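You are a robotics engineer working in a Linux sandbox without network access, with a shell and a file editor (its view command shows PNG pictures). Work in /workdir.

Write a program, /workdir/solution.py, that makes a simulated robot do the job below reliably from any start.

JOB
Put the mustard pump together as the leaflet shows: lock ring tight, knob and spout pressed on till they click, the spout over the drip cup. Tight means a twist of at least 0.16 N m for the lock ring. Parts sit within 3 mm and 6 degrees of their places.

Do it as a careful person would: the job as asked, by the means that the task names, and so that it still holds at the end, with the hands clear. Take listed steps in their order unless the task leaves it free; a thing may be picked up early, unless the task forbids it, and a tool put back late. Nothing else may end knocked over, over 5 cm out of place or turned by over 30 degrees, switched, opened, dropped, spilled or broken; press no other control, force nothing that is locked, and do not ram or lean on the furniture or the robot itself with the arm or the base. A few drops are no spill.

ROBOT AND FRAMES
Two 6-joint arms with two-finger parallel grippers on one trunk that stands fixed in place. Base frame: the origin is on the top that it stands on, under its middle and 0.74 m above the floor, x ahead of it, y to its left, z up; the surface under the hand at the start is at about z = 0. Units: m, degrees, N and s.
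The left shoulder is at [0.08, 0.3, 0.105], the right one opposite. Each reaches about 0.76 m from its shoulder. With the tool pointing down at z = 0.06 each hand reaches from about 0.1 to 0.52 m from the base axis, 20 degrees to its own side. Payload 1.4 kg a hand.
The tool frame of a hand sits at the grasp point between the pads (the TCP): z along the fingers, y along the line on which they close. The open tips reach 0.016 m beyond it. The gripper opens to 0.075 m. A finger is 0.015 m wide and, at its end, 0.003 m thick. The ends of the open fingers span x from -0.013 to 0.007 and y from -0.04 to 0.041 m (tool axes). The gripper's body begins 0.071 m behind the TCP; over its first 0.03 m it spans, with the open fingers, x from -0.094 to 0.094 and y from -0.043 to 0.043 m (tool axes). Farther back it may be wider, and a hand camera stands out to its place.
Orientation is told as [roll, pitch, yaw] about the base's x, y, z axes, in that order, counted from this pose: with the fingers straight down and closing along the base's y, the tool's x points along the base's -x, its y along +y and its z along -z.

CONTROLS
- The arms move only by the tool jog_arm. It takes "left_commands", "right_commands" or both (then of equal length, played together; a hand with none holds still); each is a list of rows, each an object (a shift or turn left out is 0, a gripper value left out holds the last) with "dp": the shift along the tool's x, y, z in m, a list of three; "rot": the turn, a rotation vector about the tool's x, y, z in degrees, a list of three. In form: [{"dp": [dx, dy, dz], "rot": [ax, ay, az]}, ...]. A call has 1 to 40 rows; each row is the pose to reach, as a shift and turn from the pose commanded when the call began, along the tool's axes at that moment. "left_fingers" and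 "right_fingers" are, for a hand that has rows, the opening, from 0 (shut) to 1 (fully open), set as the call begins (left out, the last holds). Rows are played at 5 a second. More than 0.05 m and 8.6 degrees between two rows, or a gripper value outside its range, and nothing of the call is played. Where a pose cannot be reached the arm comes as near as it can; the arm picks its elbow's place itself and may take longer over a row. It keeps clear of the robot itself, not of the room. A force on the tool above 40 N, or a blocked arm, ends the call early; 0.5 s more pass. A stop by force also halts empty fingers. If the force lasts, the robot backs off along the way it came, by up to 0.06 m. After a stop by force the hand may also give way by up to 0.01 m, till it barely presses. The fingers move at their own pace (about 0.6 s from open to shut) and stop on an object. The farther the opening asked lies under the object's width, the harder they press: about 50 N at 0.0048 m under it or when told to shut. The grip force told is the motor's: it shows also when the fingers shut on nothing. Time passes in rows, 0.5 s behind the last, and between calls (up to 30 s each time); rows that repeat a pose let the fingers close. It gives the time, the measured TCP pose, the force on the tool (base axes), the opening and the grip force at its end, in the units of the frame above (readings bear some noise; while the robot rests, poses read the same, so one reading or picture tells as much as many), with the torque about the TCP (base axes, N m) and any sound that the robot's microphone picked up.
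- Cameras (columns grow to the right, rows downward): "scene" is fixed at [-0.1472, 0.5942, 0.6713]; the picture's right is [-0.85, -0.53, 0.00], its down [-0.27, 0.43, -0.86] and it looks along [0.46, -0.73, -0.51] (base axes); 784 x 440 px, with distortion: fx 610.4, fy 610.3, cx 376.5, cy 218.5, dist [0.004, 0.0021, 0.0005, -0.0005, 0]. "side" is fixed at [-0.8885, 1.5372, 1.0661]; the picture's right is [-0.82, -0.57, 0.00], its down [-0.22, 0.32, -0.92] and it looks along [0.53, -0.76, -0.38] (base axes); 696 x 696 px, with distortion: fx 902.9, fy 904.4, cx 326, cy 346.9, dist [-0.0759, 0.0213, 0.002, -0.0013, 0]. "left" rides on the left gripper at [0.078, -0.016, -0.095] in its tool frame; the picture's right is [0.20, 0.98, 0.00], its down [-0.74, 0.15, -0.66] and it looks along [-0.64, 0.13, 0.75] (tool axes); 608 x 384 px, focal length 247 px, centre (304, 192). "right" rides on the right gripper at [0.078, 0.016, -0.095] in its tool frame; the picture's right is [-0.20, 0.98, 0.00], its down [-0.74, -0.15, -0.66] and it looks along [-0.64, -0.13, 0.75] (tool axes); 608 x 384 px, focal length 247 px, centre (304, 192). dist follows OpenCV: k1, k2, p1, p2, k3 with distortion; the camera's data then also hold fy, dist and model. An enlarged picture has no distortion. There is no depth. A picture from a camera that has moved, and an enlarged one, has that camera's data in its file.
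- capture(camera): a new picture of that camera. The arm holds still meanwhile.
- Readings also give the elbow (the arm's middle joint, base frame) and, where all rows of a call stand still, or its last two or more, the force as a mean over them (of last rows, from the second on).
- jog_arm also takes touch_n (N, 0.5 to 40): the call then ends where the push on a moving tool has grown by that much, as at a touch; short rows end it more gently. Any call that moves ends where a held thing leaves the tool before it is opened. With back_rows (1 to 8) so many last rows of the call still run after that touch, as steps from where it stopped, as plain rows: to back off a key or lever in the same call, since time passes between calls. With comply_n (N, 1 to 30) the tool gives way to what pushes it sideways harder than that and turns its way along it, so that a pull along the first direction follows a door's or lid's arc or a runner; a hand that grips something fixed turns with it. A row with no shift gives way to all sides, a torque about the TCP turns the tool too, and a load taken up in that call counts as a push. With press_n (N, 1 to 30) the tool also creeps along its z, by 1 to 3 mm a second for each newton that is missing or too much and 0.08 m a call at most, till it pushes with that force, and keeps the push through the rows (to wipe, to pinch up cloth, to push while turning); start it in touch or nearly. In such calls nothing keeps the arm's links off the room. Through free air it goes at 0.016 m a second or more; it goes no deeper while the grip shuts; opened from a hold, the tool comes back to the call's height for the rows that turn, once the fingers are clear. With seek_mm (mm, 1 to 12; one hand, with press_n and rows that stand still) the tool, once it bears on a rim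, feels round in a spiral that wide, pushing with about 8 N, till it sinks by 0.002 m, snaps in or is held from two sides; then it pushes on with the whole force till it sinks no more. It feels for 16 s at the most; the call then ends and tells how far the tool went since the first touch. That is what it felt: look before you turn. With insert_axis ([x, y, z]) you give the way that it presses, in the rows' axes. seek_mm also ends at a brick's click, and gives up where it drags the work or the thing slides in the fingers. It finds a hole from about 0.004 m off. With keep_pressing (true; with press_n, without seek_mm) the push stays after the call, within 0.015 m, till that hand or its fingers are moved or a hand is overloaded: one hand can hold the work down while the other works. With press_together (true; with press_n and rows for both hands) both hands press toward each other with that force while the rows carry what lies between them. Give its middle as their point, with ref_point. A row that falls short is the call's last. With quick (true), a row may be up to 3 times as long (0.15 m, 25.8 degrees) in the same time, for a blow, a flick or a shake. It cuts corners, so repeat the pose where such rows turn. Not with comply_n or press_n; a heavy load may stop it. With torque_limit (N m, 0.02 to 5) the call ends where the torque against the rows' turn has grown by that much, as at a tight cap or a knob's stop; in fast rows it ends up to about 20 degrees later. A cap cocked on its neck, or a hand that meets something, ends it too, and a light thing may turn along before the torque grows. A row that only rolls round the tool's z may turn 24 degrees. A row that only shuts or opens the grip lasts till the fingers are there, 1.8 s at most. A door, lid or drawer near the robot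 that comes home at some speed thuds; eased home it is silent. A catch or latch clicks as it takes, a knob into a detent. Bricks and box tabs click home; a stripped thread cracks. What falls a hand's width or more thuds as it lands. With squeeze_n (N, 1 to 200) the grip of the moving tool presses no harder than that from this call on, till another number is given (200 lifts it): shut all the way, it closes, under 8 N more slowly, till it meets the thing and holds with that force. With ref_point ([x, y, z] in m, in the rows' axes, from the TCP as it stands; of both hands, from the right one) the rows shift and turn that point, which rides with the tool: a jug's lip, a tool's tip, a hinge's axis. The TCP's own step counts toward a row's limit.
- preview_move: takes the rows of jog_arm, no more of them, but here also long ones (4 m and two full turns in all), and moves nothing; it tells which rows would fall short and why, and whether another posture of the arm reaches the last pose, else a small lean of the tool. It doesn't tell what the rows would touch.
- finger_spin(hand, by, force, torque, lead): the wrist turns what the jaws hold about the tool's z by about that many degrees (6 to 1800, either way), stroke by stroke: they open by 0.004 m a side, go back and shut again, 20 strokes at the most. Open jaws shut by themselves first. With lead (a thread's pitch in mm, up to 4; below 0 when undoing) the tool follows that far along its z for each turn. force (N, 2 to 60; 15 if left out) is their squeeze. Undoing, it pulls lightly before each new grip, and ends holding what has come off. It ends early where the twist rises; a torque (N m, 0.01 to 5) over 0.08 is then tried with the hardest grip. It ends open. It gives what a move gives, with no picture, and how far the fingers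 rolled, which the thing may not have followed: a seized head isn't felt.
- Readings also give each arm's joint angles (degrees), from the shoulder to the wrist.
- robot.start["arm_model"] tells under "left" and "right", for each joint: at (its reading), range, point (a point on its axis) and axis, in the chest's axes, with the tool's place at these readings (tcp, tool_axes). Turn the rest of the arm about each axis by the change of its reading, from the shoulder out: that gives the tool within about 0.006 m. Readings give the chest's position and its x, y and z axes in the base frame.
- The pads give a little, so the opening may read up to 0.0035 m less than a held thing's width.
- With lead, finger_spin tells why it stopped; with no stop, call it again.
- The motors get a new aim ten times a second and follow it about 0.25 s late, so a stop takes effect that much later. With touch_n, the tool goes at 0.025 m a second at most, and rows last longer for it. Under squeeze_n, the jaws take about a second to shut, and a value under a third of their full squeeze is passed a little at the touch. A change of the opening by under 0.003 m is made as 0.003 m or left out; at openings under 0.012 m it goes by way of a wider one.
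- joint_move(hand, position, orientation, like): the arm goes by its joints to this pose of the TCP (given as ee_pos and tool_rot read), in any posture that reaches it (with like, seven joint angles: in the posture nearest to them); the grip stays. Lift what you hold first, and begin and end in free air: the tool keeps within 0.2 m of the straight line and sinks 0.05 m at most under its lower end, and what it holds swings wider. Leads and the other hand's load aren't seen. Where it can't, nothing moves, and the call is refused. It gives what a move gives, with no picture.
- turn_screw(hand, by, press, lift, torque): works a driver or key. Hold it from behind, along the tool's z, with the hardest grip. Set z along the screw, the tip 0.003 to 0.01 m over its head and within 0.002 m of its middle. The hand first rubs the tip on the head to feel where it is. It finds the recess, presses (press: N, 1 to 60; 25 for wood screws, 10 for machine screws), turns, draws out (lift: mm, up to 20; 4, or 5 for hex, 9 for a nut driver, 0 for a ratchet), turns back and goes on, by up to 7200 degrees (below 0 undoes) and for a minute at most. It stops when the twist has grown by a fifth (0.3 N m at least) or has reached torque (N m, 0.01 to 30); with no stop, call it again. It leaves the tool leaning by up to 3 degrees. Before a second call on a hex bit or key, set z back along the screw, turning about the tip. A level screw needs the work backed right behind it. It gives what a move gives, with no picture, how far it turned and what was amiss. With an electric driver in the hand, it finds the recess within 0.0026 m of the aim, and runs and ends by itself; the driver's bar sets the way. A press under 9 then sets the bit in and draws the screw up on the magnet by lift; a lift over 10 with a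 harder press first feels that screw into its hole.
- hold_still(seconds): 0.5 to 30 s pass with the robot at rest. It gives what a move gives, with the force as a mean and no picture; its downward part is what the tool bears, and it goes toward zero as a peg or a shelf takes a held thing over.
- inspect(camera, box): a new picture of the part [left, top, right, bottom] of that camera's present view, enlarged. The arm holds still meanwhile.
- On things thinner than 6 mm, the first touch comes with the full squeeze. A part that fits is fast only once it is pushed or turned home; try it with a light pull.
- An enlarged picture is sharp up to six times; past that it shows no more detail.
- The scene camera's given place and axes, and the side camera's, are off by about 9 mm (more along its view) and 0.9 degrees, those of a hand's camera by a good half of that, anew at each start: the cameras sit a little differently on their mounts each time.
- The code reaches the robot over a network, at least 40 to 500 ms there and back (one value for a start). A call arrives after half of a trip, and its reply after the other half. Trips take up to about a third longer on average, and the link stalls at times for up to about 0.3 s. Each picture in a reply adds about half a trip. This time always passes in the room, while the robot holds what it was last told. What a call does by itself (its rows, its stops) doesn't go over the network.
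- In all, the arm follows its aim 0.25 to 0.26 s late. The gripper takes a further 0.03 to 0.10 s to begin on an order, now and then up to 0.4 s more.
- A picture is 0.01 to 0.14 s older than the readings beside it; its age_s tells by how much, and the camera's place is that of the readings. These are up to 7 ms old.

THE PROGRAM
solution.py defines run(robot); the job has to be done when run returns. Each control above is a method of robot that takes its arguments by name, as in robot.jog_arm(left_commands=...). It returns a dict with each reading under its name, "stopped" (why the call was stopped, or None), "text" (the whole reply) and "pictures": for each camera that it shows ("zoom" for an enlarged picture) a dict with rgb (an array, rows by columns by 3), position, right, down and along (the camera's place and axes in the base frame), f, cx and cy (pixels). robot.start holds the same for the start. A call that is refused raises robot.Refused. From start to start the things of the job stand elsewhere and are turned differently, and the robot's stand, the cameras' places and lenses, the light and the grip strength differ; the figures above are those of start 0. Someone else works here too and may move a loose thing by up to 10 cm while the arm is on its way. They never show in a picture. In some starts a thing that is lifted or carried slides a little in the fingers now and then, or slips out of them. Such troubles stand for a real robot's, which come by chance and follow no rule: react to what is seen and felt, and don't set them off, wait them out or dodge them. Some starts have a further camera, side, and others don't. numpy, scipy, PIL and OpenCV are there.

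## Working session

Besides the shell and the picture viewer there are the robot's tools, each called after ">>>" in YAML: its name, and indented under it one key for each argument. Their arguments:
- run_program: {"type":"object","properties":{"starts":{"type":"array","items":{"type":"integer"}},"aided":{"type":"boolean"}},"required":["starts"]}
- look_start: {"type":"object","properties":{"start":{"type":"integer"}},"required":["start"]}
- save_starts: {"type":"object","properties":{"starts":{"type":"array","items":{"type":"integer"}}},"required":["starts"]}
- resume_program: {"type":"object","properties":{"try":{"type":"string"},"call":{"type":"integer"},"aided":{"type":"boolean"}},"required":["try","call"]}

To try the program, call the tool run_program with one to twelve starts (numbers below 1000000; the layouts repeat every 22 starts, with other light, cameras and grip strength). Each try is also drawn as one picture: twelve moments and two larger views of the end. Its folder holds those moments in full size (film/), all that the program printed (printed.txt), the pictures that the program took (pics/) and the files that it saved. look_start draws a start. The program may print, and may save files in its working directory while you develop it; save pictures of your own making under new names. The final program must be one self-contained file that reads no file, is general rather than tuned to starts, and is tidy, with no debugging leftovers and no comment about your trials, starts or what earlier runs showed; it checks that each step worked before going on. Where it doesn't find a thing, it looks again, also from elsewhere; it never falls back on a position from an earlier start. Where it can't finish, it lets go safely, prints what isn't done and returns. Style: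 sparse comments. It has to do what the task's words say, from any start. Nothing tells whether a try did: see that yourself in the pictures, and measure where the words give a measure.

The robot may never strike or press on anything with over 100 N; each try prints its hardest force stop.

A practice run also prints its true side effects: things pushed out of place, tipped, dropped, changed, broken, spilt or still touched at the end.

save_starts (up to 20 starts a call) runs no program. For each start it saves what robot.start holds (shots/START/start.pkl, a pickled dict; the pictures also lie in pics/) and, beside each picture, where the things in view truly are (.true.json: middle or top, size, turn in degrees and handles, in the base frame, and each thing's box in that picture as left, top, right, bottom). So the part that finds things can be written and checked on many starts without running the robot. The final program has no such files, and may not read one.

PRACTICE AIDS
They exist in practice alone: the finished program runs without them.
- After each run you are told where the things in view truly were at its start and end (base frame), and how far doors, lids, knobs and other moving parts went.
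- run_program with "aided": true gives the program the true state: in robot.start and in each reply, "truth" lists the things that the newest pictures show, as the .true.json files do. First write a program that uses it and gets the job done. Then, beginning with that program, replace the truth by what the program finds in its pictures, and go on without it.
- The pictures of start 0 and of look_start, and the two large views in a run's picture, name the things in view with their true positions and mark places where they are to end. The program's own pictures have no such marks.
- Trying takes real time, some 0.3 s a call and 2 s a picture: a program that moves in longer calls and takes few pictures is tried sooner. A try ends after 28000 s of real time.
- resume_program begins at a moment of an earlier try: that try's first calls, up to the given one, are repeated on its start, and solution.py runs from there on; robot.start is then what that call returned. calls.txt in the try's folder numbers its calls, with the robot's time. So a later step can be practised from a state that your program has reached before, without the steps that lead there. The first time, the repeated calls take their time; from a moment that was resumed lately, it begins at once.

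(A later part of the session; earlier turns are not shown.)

```bash
cd /workdir && cat src/i_find.py src/j_plan.py
```

```text
# ---------------------------------------------------------------- finding the parts

CELL = 3 * MM
REGION = np.array([[-0.33, -0.49, 0], [0.23, 0.43, 0.15]])
LOOKS = ["white", "black", "steel", "red", "yellow"]
TILTS_AT_REST = {BALL: (0,), SPRING: (0, 90), LID: (0, 6), KNOB: (0, 15, 65, 180), RING: (0, 18, 90, 180),
                 BARREL: (0, 87, 180), CUP: (0, 15, 90, 180), PLUNGER: (0, 45, 95), SPOUT: (0, -95, 95, -112, 112, -80, 80)}
NEIGHBOURHOOD = grid(np.linspace(-0.12, 0.12, 9), np.linspace(-0.12, 0.12, 9), 0.03)
HOLDERS = {BALL: BALL_STAND + 23 * EZ, SPRING: SPRING_HOLDER + 12 * EZ}


def looks(pic, screens, behind):
    """For each pixel, how much it looks like each stuff and, last, whether it counts."""
    w, h = pic.size
    u = np.stack(np.meshgrid(np.arange(1.5, w, 4), np.arange(1.5, h, 4)), -1)
    X = pic.ground(u.reshape(-1, 2), 0.013)
    shown, pale = (cv2.resize(m.reshape(u.shape[:2]).astype(np.float32), None, fx=4, fy=4)[:h, :w]
                   for m in (pic.sees(X, screens), X[:, 0] > behind))
    F = pic.colour(cv2.GaussianBlur(pic.levels[0], (0, 0), 0.8))
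    L, a, b = np.moveaxis(F, -1, 0)
    table = ramp(-a - b, 0.09, 0.145) * ramp(L, -1.0, -0.7)
    grey, dark = (1 - table) * ramp(b - a, 0.38, 0.26) * ramp(a - b, 0.3, 0.15), ramp(L, -0.55, -0.85)
    usual = pic.colour(cv2.medianBlur(pic.data["rgb"], 31).astype(np.float32))
    odd = np.min([length((F - c) * [1, 2.5, 2.5]) for c in (usual, BOARD_COLOUR, TABLE_COLOUR)], axis=0)
    mirror = ramp(odd, 0.1, 0.25) * ramp(a - b, 0.3, 0.15)
    paper = pale * (1 - dark)
    maps = [grey * ramp(L, -0.9, -0.6) * (1 - paper), np.maximum(grey, ramp(L, -0.95, -1.3) * (a < 0.2)) * dark,
            np.maximum(grey, 0.9 * mirror) * (1 - 0.6 * paper), likeness(F, "red"), likeness(F, "yellow"), 1 + 0 * L]
    weight = cv2.erode(shown, np.ones((3, 3))) * (1 - 0.6 * paper * grey)
    return (np.stack(maps, -1) * weight[..., None]).astype(np.float32)


class Volume:
    """For each small cube of a region, the share of the pictures that show each stuff there."""

    def __init__(self, pics, lo, hi, screens, behind):
        self.lo, self.size = lo, ((hi - lo) / CELL).astype(int)
        nx, ny, nz = self.size
        sums = np.zeros((nz, ny, nx, len(LOOKS) + 1), np.float32)
        for pic in pics:
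            maps = looks(pic, screens, behind)
            P = np.array([[pic.f, 0, pic.c[0]], [0, pic.f, pic.c[1]], [0, 0, 1]]) @ (inv(pic.T) @ pose(CELL * np.eye(3), lo))[:3]
            depth = (P[2, 0] * np.arange(nx) + P[2, 1] * np.arange(ny)[:, None]).astype(np.float32)
            for k in range(nz):
                H = np.c_[P[:, :2], P[:, 2] * k + P[:, 3]]
                layer = cv2.warpPerspective(maps, H, (nx, ny), flags=cv2.INTER_LINEAR | cv2.WARP_INVERSE_MAP)
                sums[k] += layer * (depth > 0.06 - H[2, 2])[..., None]
        self.views = sums[..., -1].T
        self.share = np.ascontiguousarray((sums[..., :-1] / (sums[..., -1:] + 0.25)).T)

    def at(self, X, stuff):
        i = np.rint((X - self.lo) / CELL).astype(np.int32)
        inside = ((i >= 0) & (i < self.size)).all(-1)
        return self.share[stuff, i[..., 0] * inside, i[..., 1] * inside, i[..., 2] * inside] * inside

    def match(self, part, tilt, Ts):
        """How well a part at each pose fills its stuff and leaves free air round it."""
        X, stuff, expected = template(part, tilt)
        share, count = self.at(apply(Ts, X), stuff), len(X) - len(expected)
        return share[:, :count].mean(1) * (1 - ramp(share[:, count:], expected + 0.15, 0.9).mean(1)) ** 1.5

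    def clear(self, shape, T):
        """Takes out what a known thing accounts for."""
        i = np.argwhere(self.share.max(0) > 0.2)
        X = apply(inv(T), self.lo + CELL * i)
        near = ((X > shape.lo - 0.005) & (X < shape.hi + 0.005)).all(1)
        i = i[near][shape.distance(X[near], False) < (2 if shape is BOARD else 5) * MM].T
        self.share[:, i[0], i[1], i[2]] = 0

    def leads(self, part):
        """The spots where most of a part's stuff is seen that nothing accounts for."""
        seen = ramp(self.share[template(part, 0)[1][0], :, :, 1:9], 0.7, 0.95) * (self.views[:, :, 1:9] > 1.5)
        mass = gaussian_filter(seen.mean(2), 6, mode="constant")
        i = np.argwhere((mass == maximum_filter(mass, 31)) & (mass > 0.01))
        return np.c_[self.lo[:2] + CELL * i, np.full(len(i), 0.02)][np.argsort(-mass[i[:, 0], i[:, 1]])]

    def cloths(self):
        """Balls that fill what is red or yellow and stands on the table."""
        coloured = (self.share[3:].max(0) > 0.7) & (self.views > 1.5)
        X = self.lo + CELL * (np.argwhere(np.logical_and.accumulate(coloured[::5, ::5, 2::4], axis=2)) * [5, 5, 4] + [0, 0, 2])
        return np.c_[X, np.full(len(X), 0.006)]


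def rest(part, tilt):
    """A part lying at a tilt, centred over the origin with its lowest point at zero."""
    T = turn(EX, tilt * DEG) @ shift(-part.shape.centre)
    return raised(T, -moved(T, part.balls)[:, 2].min())


@cache
def template(part, tilt, count=80):
    """Points just inside a part and then just outside it, the stuff nearest to each, and the share
    of the views from above in which those outside are seen against the part."""
    shape, T = part.shape, rest(part, tilt)
    X = np.random.default_rng(0).uniform(shape.lo - 0.011, shape.hi + 0.011, (8000, 3))
    X = X[(np.abs(shape.distance(X, False) - 8 * MM) < 3 * MM) & (apply(T, X)[:, 2] > 0)]
    views = (turn(EZ, np.arange(10) * 2.4) @ turn(EY, np.linspace(15, 55, 10) * DEG))[:, :3, 2] @ T[:3, :3]
    expected = np.mean([shape.hides(X - 0.2 * v, 9 * v, MM) for v in views], axis=0)
    X, expected = X[expected < 0.35][:count], expected[expected < 0.35][:count]
    stuffs, d = zip(*shape.distances(X, False))
    stuff, d = np.array([LOOKS.index(s) for s in stuffs])[np.argmin(d, 0)], np.min(d, 0)
    outward = unit(np.transpose([shape.distance(X + 1e-5 * e, False) - d for e in np.eye(3)]) * 1e5)
    return np.vstack([X - outward * (d[:, None] + 3 * MM), X]), np.r_[stuff, stuff], expected


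def apart(part, A, B):
    """How far a part is moved between poses, not counting turns that leave it as it is."""
    X = part.shape.centre + np.diag(part.shape.hi - part.shape.centre) * [not part.round, not part.round, part is not BALL]
    return length(apply(A, np.vstack([X, 2 * part.shape.centre - X])) - apply(B, np.vstack([X, 2 * part.shape.centre - X]))).max(-1)


def doubt_at_rest(part, tilt, T, mm, deg):
    flat = tilt in (0, 65, 87, 90, 95, -95, 180)
    return doubt_of(part, T, (mm, mm, mm * (0.3 if flat else 1)), (0.1 * deg, 0.1 * deg, deg) if flat else deg)


class Finder:
    def __init__(self, room):
        self.room = room

    def guesses(self, volume, part, floors):
        """The tilts and poses at which a part matches the volume best."""
        step, found = 1 + (part is LID), []
        xy = grid(*(volume.lo[k] + CELL * np.arange(0, volume.size[k], step) for k in (0, 1)), 0)
        for floor in floors:
            k = int((floor - volume.lo[2]) / CELL)
            low = volume.share[template(part, 0)[1].min(), :, :, k + 1:k + 6].max(2)
            near = xy[maximum_filter(low, 7 + 16 * (part in (PLUNGER, SPOUT, KNOB, BARREL)))[::step, ::step].ravel() > 0.5]
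            for tilt in TILTS_AT_REST[part]:
                X, stuff, expected = template(part, tilt)
                for yaw in [0] if part.round and tilt % 180 == 0 else np.arange(0, 360, 12):
                    T, places = raised(turn(EZ, yaw * DEG) @ rest(part, tilt), floor), near
                    for k in (slice(0, 4), slice(4, 16)):
                        places = places[volume.at(places[:, None] + apply(T, X[k]), stuff[k]).mean(1) > 0.35]
                    score = volume.match(part, tilt, shift(places) @ T) - 0.04 * (tilt != 0)
                    found += [(score[k], tilt, shift(places[k]) @ T) for k in np.argsort(-score)[:15]]
        kept = []
        for score, tilt, T in sorted(found, key=lambda f: -f[0])[:2500]:
            same = np.array([K for t, K in kept if t == tilt]).reshape(-1, 4, 4)
            close = length((same - T) @ np.r_[part.shape.centre, 1]) < 0.04
            if len(same) < 8 and close.sum() < 1 + 2 * (part is PLUNGER and tilt > 0) and (apart(part, same, T) > 0.02).all():
                kept.append((tilt, T))
        return kept + [(tilt, about(apply(T, part.shape.centre[None])[0], turn(EZ, np.pi)) @ T) for tilt, T in kept
                       if part is LID or part is BARREL and tilt % 180]

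    def rate(self, volume, part, tilt, Ts):
        """The match, less what speaks against a pose: floating, sinking in, standing over the board's edge, or an odd tilt."""
        supports = [(TABLE, np.eye(4))] + self.room.solids(part)
        gap = clearance(supports, moved(Ts, part.balls), 0.02)
        odd = 0.05 * (tilt != 0 and part is not SPOUT) + 0.1 * (lean(Ts) > 135 * DEG) * (part is not KNOB)
        centre = (inv(self.room.pose("board")) @ Ts)[:, :3] @ np.r_[part.shape.centre, 1]
        overhang = (np.abs(centre[:, :2]) - [0.145, 0.295]).max(1) * (tilt % 180 == 0) * (centre[:, 2] > part.shape.centre[2] + 0.006)
        return volume.match(part, tilt, Ts) - 0.3 * ramp(np.abs(gap), 2 * MM, 0.015) - 0.2 * ramp(overhang, 0, 0.005) - odd

    def refine(self, volume, part, tilt, T):
        for size in (1, 1, 0.6, 0.3):
            root = np.linalg.cholesky(doubt_at_rest(part, tilt, T, 2.5 * size, 6 * size))
            Ts = T @ twist(np.vstack([np.zeros(6), self.room.rng.normal(size=(100, 6)) @ root.T]))
            best = Ts[np.argsort(-self.rate(volume, part, tilt, Ts))[:6]]
            T = best[0] @ twist(untwist(inv(best[0]) @ best).mean(0))
        return self.rate(volume, part, tilt, T[None])[0], tilt, T

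    def confirm(self, part, tilt, T, pics):
        """Fits a part's outline in the pictures that show it best."""
        screens, X = self.room.screens(part), apply(T, part.balls[::-3, :3])
        worth = [pic.sees(X, screens).mean() ** 2 * (pic.f / length(pic.T[:3, 3] - X[0])) ** 0.5 for pic in pics]
        best = [pics[k] for k in np.argsort(worth)[::-1][:5] if worth[k] > 0]
        return fit_pose(part.shape, T, best, doubt_at_rest(part, tilt, T, 2.5, 5), screens, slack=1.2 * MM)

    def candidates(self, volume, part, pics):
        """Rated fits of a part, the best first."""
        if part in HOLDERS:
            T = self.room.pose("board") @ shift(HOLDERS[part] * MM)
            fit = max((self.confirm(part, 0, T @ spin, pics) for spin in SPINS[::9]), key=Fit.merit)
            if fit.merit() > 0.4 and volume.at(apply(fit.T, template(part, 0)[0][:80]), template(part, 0)[1][0]).mean() > 0.4:
                return [(1 + fit.merit(), 0, fit)]
        guesses = sorted((self.refine(volume, part, *guess) for guess in self.guesses(volume, part, (0, 0.012))), key=lambda g: -g[0])
        fits = [(tilt, self.confirm(part, tilt, T, pics)) for score, tilt, T in guesses[:12] if score > guesses[0][0] - 0.25]
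        return sorted(((self.rate(volume, part, tilt, fit.T[None])[0] + fit.merit(), tilt, fit) for tilt, fit in fits), key=lambda c: -c[0])

    def volume(self, pics, lo, hi):
        room, (leaflet, at) = self.room, self.room.leaflet
        B = room.pose("board")
        volume = Volume(room.placed(pics), lo, hi, room.screens("board"), (B @ at)[0, 3])
        for shape, T in room.solids() + [(leaflet, B @ at @ shift([0.004, 0, 0]))]:
            volume.clear(shape, T)
        return volume

    def accept(self, part, tilt, fit):
        self.room.belief.put(part, "board", fit.T, doubt_at_rest(part, tilt, fit.T, 2, 3))

    def look_closer(self, part, spot):
        """Looks for a part round a spot, in enlarged pictures from three sides. Tells whether it is there."""
        room, pics, size = self.room, [], max(part.shape.radius, 0.05)
        near = room.arms[int(spot[1] < 0)]
        points = spot + np.vstack([grid((-size, size), (-size, size), z) for z in (-0.02, max(spot[2], 0.04))])
        for arm in [near] * 3 + [near.other] * 3:
            if len(pics) < 3:
                room.post(arm, points, beside=[pic.T[:3, 3] for pic in pics], without=[part], height=(35, 80))
                wide = room.picture(arm.camera)
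                if wide.sees(points).mean() > 0.5 and room.register(wide):
                    pics.append(room.picture(arm.camera, points))
                else:
                    arm.park()
        reach = np.array([size + 0.045, size + 0.045, 0])
        found = self.candidates(self.volume(pics, spot * [1, 1, 0] - reach, spot * [1, 1, 0] + reach + 0.15 * EZ), part, pics)
        if len(pics) > 1 and found and found[0][0] > 0.95:
            self.accept(part, *found[0][1:])
        return part in room.belief

    def find(self, parts, pics):
        """Finds parts in the pictures, and looks closer where they leave a doubt."""
        room, doubts = self.room, {}
        volume = self.volume(pics, *(REGION + room.pose("board")[:3, 3] * [1, 1, 0]))
        for part in sorted(parts, key=list(TILTS_AT_REST).index):
            (score, tilt, fit), *others = self.candidates(volume, part, pics) or [(0, 0, None)]
            if score > 0.95:
                self.accept(part, tilt, fit)
                volume.clear(part.shape, fit.T)
            if score < 1.15 or len(parts) == 1 or any(s > score - 0.06 and apart(part, f.T, fit.T) > 6 * MM for s, t, f in others):
                doubts[part] = score, tilt, fit
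        balls = moved(inv(room.pose("board")), volume.cloths())
        if KNOB in room.belief and not room.cloths and (np.abs(balls[:, 1]) > 0.36).any():
            room.cloths = [(Cloud(balls[np.abs(balls[:, 1]) > 0.36]), np.eye(4))]
        for part, (score, tilt, fit) in doubts.items():
            room.forget(part)
            spots = list(apply(fit.T, part.shape.centre[None]) if score > 0.85 else []) + list(volume.leads(part)[:3])
            if not any(self.look_closer(part, spot) for spot in spots) and score > 1.15:
                self.accept(part, tilt, fit)

    def search(self, parts, pics=()):
        """Finds parts: in the pictures given or round their last place, and then everywhere from new sides."""
        room, pics = self.room, list(pics)
        near = [room.pose(part)[:3, 3] * [1, 1, 0] + NEIGHBOURHOOD for part in parts if part in room.belief]
        room.wary = True
        for part in parts:
            room.forget(part)
        for cells in ([None] if pics else near) + [apply(room.pose("board"), WORKTOP)] * 2:
            if cells is not None:
                pics = room.look_round(cells, pics, room.arms)
            self.find([part for part in parts if part not in room.belief], pics)
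            if all(part in room.belief for part in parts):
                break
        room.wary = False
        if not all(part in room.belief for part in parts):
            raise Lost("not found: " + ", ".join(part.name for part in parts if part not in room.belief))

    def find_well(self):
        """Finds the well, with what is on it, after it was moved."""
        room = self.room
        pics = room.look_round(room.pose("well")[:3, 3] + NEIGHBOURHOOD, [], [arm for arm in room.arms if not arm.held])
        offsets = room.rng.uniform(-1, 1, (6000, 6)) * [0.11, 0.11, 0, 0, 0, 0.5]
        jar = np.vstack([grid(np.linspace(-0.06, 0.06, 4), np.linspace(-0.05, 0.05, 4), z) for z in (0.03, 0.07, 0.12)])
        Ts = room.pose("well") @ twist(offsets)
        yellow = sum(likeness(pic.colour(pic.rgb_at(pic.project(apply(Ts, jar))[0], 1)), "yellow").mean(1) for pic in room.placed(pics))
        fit = max((fit_pose(WELL, T, pics, spread((8, 8, 0.3), (0.1, 0.1, 8)), FIXTURES[1:], slack=MM)
                   for T in Ts[np.argsort(-yellow)[:12]]), key=Fit.merit)
        if fit.merit() < 0.4:
            raise Lost("not found: well")
        room.belief.put("well", "board", fit.T, spread((2, 2, 0.1), (0.03, 0.03, 1.5)))


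# ---------------------------------------------------------------- choosing grips

SPINS = turn(EZ, np.arange(0, 360, 10) * DEG)
TILTS = turn(EY, np.arange(-180, 180, 7.5) * DEG)
DETOUR, TOUCH = 2.5, 1.5 * MM
SPOTS = np.vstack([grid(np.linspace(-0.11, 0.11, 7), np.linspace(-0.26, 0.26, 15), 0.012),
                   grid((-0.19, -0.23), np.linspace(-0.24, 0.24, 13), 0)])


@cache
def grips(part, hold):
    """The tool's poses in the part's frame, by kind and spin, and what each costs."""
    kinds = np.vstack([TILTS @ DOWN @ shift(-pad) for pad in hold.pads])
    G = hold.frame @ SPINS @ kinds[:, None]
    tried, itself = (G[:, :1] if part.round else G).reshape(-1, 4, 4), [(part.shape, np.eye(4))]
    free = clearance(itself, moved(tried, hand_balls("left", hold.width + 4 * MM)), 0.001) > 0
    for back in (0.015, 0.03, APPROACH):
        free[free] = clearance(itself, moved(drawn_back(tried[free], back), hand_balls("left", hold.open)), 0.003) > 0.002
    price = hold.price + 0.4 * (np.arange(len(kinds)) // len(TILTS))
    cost = np.where(free.reshape(len(kinds), -1), price[:, None], np.inf) * np.ones(len(SPINS))
    useful = np.isfinite(cost).any(1)
    return G[useful].reshape(-1, 4, 4), cost[useful].ravel()


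def strain(arm, ways, leeway=0.0):
    """Joint angles for rows of tool poses, and how awkward each row is: infinite if it is out of reach."""
    q, margin = arm.solve(ways)
    first, margin = q[..., 0, :], margin.min(-1)
    cost = (2 * ramp(margin, 12 * DEG, 3 * DEG) + 0.8 * np.abs(first[..., 4] - np.pi / 2) + 0.3 * np.abs(first[..., 5])
            + ramp(first[..., 0], 25 * DEG, 75 * DEG))
    return q, np.where(margin > (0 if leeway else 4 * DEG), cost, np.inf)


def effort(arm, ways, gap, things, least, leeway=0.0):
    """The cost of each row of tool poses: infinite unless all can be taken. Only the first may be tight.

    It costs more where the jar hides the place from the hand's camera, or is close to the back of the hand."""
    (q, cost), least = strain(arm, ways, leeway), least - leeway
    ok, room = np.flatnonzero(np.isfinite(cost)), np.full(len(ways), np.inf)
    for k in range(ways.shape[1]):
        for some in np.array_split(ok, len(ok) // 400 + 1) if len(ok) else ():
            room[some] = np.minimum(room[some], arm.room_left(q[some, k], things, gap, fine=True) - (k > 0) * 0.0015)
        ok = ok[room[ok] > least]
    near = inv(arm.room.pose("well")) @ ways[ok]
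    for k in range(3):
        cost[ok] += WELL.hides(near[:, 0, :3, 3], (near[:, k] @ arm.carried(arm.camera))[:, :3, 3])
    back = finger_balls(gap)[np.tile(FINGER_POINTS[:, 2] < -0.04, 2)]
    if len(ok):
        cost[ok] += 2 * ramp(clearance([(WELL, np.eye(4))], moved(near[:, 0], back), 0.012), 0.012, 0)
    return np.where(room > least, cost + 1.5 * ramp(room, 0.007, 0), np.inf)


def cheapest(options):
    return min(options, key=lambda option: option[0], default=(np.inf,))


class Planner:
    """Chooses grips. leeway is how much tighter than usual a grip may be."""

    def __init__(self, room):
        self.room, self.leeway, self.known, self.tried, self.failures = room, 0.0, {}, [], Counter()

    def goal(self, part):
        """Where a part belongs, going by the thing that takes it."""
        seat = self.room.pose("well") @ part.seat
        if part.base == "well":
            return seat
        mouth = part.seat[None, :3, 3] + part.entry * EZ
        offset = apply(self.room.pose(part.base) @ inv(part.base.seat), mouth) - apply(self.room.pose("well"), mouth)
        return shift(offset[0]) @ seat

    def some_best(self, cost, count):
        """The cheapest entry and a few other cheap ones."""
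        noise = self.room.rng.normal(size=(count, len(cost))) * np.linspace(0, 0.8, count)[:, None]
        return [k for k in np.unique((cost + noise).argmin(1)) if np.isfinite(cost[k])] if len(cost) else []

    def picking(self, arm, part, hold, tools, leeway=0.0):
        """The cost of taking or leaving a part at each tool pose. The fingertips may touch what it lies on."""
        things = [(s, raised(T, -TOUCH * (s is TABLE or s is BOARD))) for s, T in self.room.things(part)]
        ways = np.stack([tools, drawn_back(tools, APPROACH / 2), drawn_back(tools, APPROACH), raised(tools, 0.035)], 1)
        return effort(arm, ways, hold.open, things, -0.0005, self.leeway + leeway)

    def placing(self, arm, part, hold, G, leeway=0.0):
        """The cost of setting the part in with each grip, and the height at which to let go."""
        tools, things = self.goal(part) @ G, self.room.things(part)
        cost, drops = np.full(len(G), np.inf), np.zeros(len(G))
        for drop in part.drops if hold.final else ():
            k = np.flatnonzero(np.isinf(cost))
            low = raised(tools[k], drop)
            ways = np.stack([low, drawn_back(low, APPROACH / 2), drawn_back(low, APPROACH),
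                             raised(tools[k], max(part.entry, drop) + 0.015)], 1)
            cost[k], drops[k] = effort(arm, ways, hold.loose, things, 0.001, leeway) + 30 * (drop - part.drops[0]), drop
            k = k[np.isfinite(cost[k])]
            cost[k[clearance(things, moved(raised(tools[k], drop), finger_balls(hold.width)), 0.002) < 0.001 - leeway]] = np.inf
        if part in SNAPS:
            cost += 1.5 * ramp(softness(arm.hand, arm.solve(tools)[0]), 4.5 * MM, 7.5 * MM)
        return cost + 1.5 * np.arccos(-tools[:, 2, 2].clip(-1, 1)), drops

    def final_grips(self, arm, part, hold):
        """The cost of setting the part in with each of a hold's grips."""
        if (arm, hold) not in self.known:
            G, price = grips(part, hold)
            cost, ok = np.full(len(G), np.inf), np.isfinite(price)
            cost[ok] = self.placing(arm, part, hold, G[ok])[0]
            self.known[arm, hold] = np.repeat(cost.reshape(-1, len(SPINS)).min(1), len(SPINS)) if part.round else cost
        return self.known[arm, hold]

    def stroke(self, part):
        """The arm, the first grip and the angle of the longest clockwise turn round a seated part."""
        hold, options = part.holds[0], []
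        G, price = grips(part, hold)
        tools = self.goal(part) @ G
        ways = np.stack([tools, raised(tools, part.drops[0]), drawn_back(tools, APPROACH / 2)], 1)
        for arm in self.room.arms:
            cost = (effort(arm, ways, hold.loose, self.room.things(part), 0.002) + price).reshape(-1, len(SPINS))
            for count in range(4, 18):
                runs = np.mean([np.roll(cost, k, 1) for k in range(count + 1)], axis=0)
                options.append((2 * runs.min() - count, arm, G[runs.argmin()], count * 10 * DEG))
        if np.isinf(cheapest(options)[0]):
            raise Failed("no room to turn the " + part.name)
        return cheapest(options)[1:]

    def handover(self, arm, part, hold, G, n=2500):
        """The cost of passing a part to the other hand, the part's pose for that, and the other's hold and grip."""
        taker, rng, pairs, options = arm.other, self.room.rng, [], []
        giver = [solid for back in (0, 0.025, APPROACH) for solid in arm.solids(drawn_back(G, back), hold.loose)]
        for other in part.holds:
            H, price = grips(part, other)
            cost = price + self.final_grips(taker, part, other)
            for back in (0, 0.025, APPROACH):
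                ok = np.flatnonzero(np.isfinite(cost))
                gap = clearance(giver, moved(drawn_back(H[ok], back), hand_balls(taker.hand, other.open)), 0.03)
                cost[ok] += np.where(gap > 0.007, ramp(gap, 0.03, 0.007) * (1 + (back == 0)), np.inf)
            pairs += [(cost[k], other, H[k]) for k in self.some_best(cost, n // 300)]
        tools = (shift(rng.uniform((0.16, -0.16, 0.13), (0.42, 0.16, 0.36), (n, 3))) @ turn(EZ, rng.uniform(-np.pi, np.pi, n))
                 @ turn(EY, np.arccos(rng.uniform(-0.4, 1, n))) @ DOWN @ turn(EZ, rng.uniform(-np.pi, np.pi, n)))
        way = lambda T: np.stack([T, drawn_back(T, APPROACH)], 1)
        tools, things = tools[np.isfinite(strain(arm, way(tools))[1])], self.room.things(part)
        q, giving = strain(arm, way(tools))
        giving[arm.room_left(q[:, 0], things, load=moved(inv(G), part.balls)) < 0.025] = np.inf
        for cost, other, H in pairs:
            p, taking = strain(taker, way(tools @ inv(G) @ H))
            total = cost + 0.6 * (giving + taking) + 3 * tools[:, 2, 3]
            for k in np.argsort(total)[:8]:
                if (np.isfinite(total[k]) and taker.room_left(p[k], things, other.open).min() > 0.025
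                        and taker.room_left(p[k, 1:], [arm.cloud(q[k, 0], hold.width)], other.open)[0] > 0.02):
                    options.append((total[k] - 1.5, tools[k] @ inv(G), other, H))
                    break
        return self.handover(arm, part, hold, G, 4 * n) if pairs and not options and n < 10000 else cheapest(options)

    def free_places(self, part, posture):
        """Free poses of a part round the board, given its posture over the origin."""
        room = self.room
        wide = np.vstack([moved(posture, part.balls[::2]) + [x, y, 4 * MM, 0] for x in (-0.012, 0.012) for y in (-0.012, 0.012)])
        steady = (SPOTS[:, 2] == 0) | (np.abs(SPOTS[:, :2]) < np.array([0.15, 0.3]) - 0.7 * part.shape.radius).all(1)
        T = room.pose("board") @ shift(room.rng.choice(SPOTS[steady], 500)) @ turn(EZ, room.rng.uniform(0, 7, 500))
        return T[clearance(room.things(part), moved(T, wide), 0.003) > 0.002][:150] @ posture

    def resting_places(self, part):
        """Free poses in which to put a part down, and the cost of fitting it from each."""
        if part not in self.known:
            room, places, costs = self.room, [], []
            for tilt in part.rests:
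                T = self.free_places(part, rest(part, tilt))
                best = np.full(len(T), np.inf)
                for arm in room.arms:
                    for hold in part.holds:
                        G, price = grips(part, hold)
                        price = price + self.final_grips(arm, part, hold)
                        G, price = G[np.isfinite(price)], price[np.isfinite(price)]
                        ok = clearance([(TABLE, np.eye(4))], moved(rest(part, tilt) @ G, hand_balls(arm.hand, hold.open))) > -TOUCH
                        if ok.any() and len(T):
                            tools = T[:, None] @ G[ok]
                            k = np.argsort(price[ok] + strain(arm, tools[:, :, None])[1], axis=1)[:, :4]
                            cost = self.picking(arm, part, hold, tools[np.arange(len(T))[:, None], k].reshape(-1, 4, 4))
                            best = np.minimum(best, (cost.reshape(k.shape) + price[ok][k]).min(1))
                places.append(T)
                costs.append(best + (part.round and tilt != 0))
            self.known[part] = np.vstack(places), np.concatenate(costs)
        return self.known[part]

    def putting_down(self, arm, part, hold, G, at_worst=np.inf):
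        """The cost of putting a part down and fitting it from there, and its pose there."""
        T, cost = self.resting_places(part)
        cost = np.minimum(cost, at_worst)
        ok = np.flatnonzero(np.isfinite(cost))
        cost[ok] += 0.6 * self.picking(arm, part, hold, T[ok] @ G)
        return cheapest(zip(cost, T))

    def onward(self, arm, part, hold, G, leeway=0.0):
        """The cheapest way on with a part in a hand: its cost, the step's name and its arguments."""
        spins = SPINS if part.round else SPINS[:1]
        cost, drops = self.placing(arm, part, hold, spins @ G, leeway)
        options = [(cost.min() + 1.5 * self.failures["place"] ** 2, "place", spins[cost.argmin()], drops[cost.argmin()])]
        if options[0][0] > 7:
            for name, (cost, *how) in (("hand_over", self.handover(arm, part, hold, G) if part is not LID else (np.inf,)),
                                       ("put_down", self.putting_down(arm, part, hold, G))):
                options.append((cost + DETOUR + 1.5 * self.failures[name] ** 2, name, *how))
        return cheapest(options)

    def first_grip(self, part):
        """The cost of fitting a part, and the arm, hold and grip with which to pick it up."""
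        options, picks, self.known, self.failures = [], [], {}, Counter()
        for arm in self.room.arms:
            for hold in part.holds:
                G, cost = grips(part, hold)
                tools, cost = self.room.pose(part) @ G, cost.copy()
                cost[tools[:, 2, 2] > 0.1] = np.inf
                for T in self.tried:
                    cost += 1.5 * ramp(np.abs(tools - T)[:, :3] @ [0.5, 0.5, 0.5, 30] @ np.ones(3), 1.2, 0)
                ok = np.isfinite(cost)
                cost[ok] += self.picking(arm, part, hold, tools[ok])
                if np.isfinite(cost).any():
                    total = cost + self.final_grips(arm, part, hold)
                    options.append((total.min(), arm, hold, G[total.argmin()]))
                    picks += [(cost[k], arm, hold, G[k]) for k in self.some_best(cost, 5)]
        for cost, arm, hold, G in sorted(picks, key=lambda pick: pick[0])[:10]:
            if cost + DETOUR + 3 < cheapest(options)[0]:
                options.append((cost + self.onward(arm, part, hold, G)[0], arm, hold, G))
        return cheapest(options)
```

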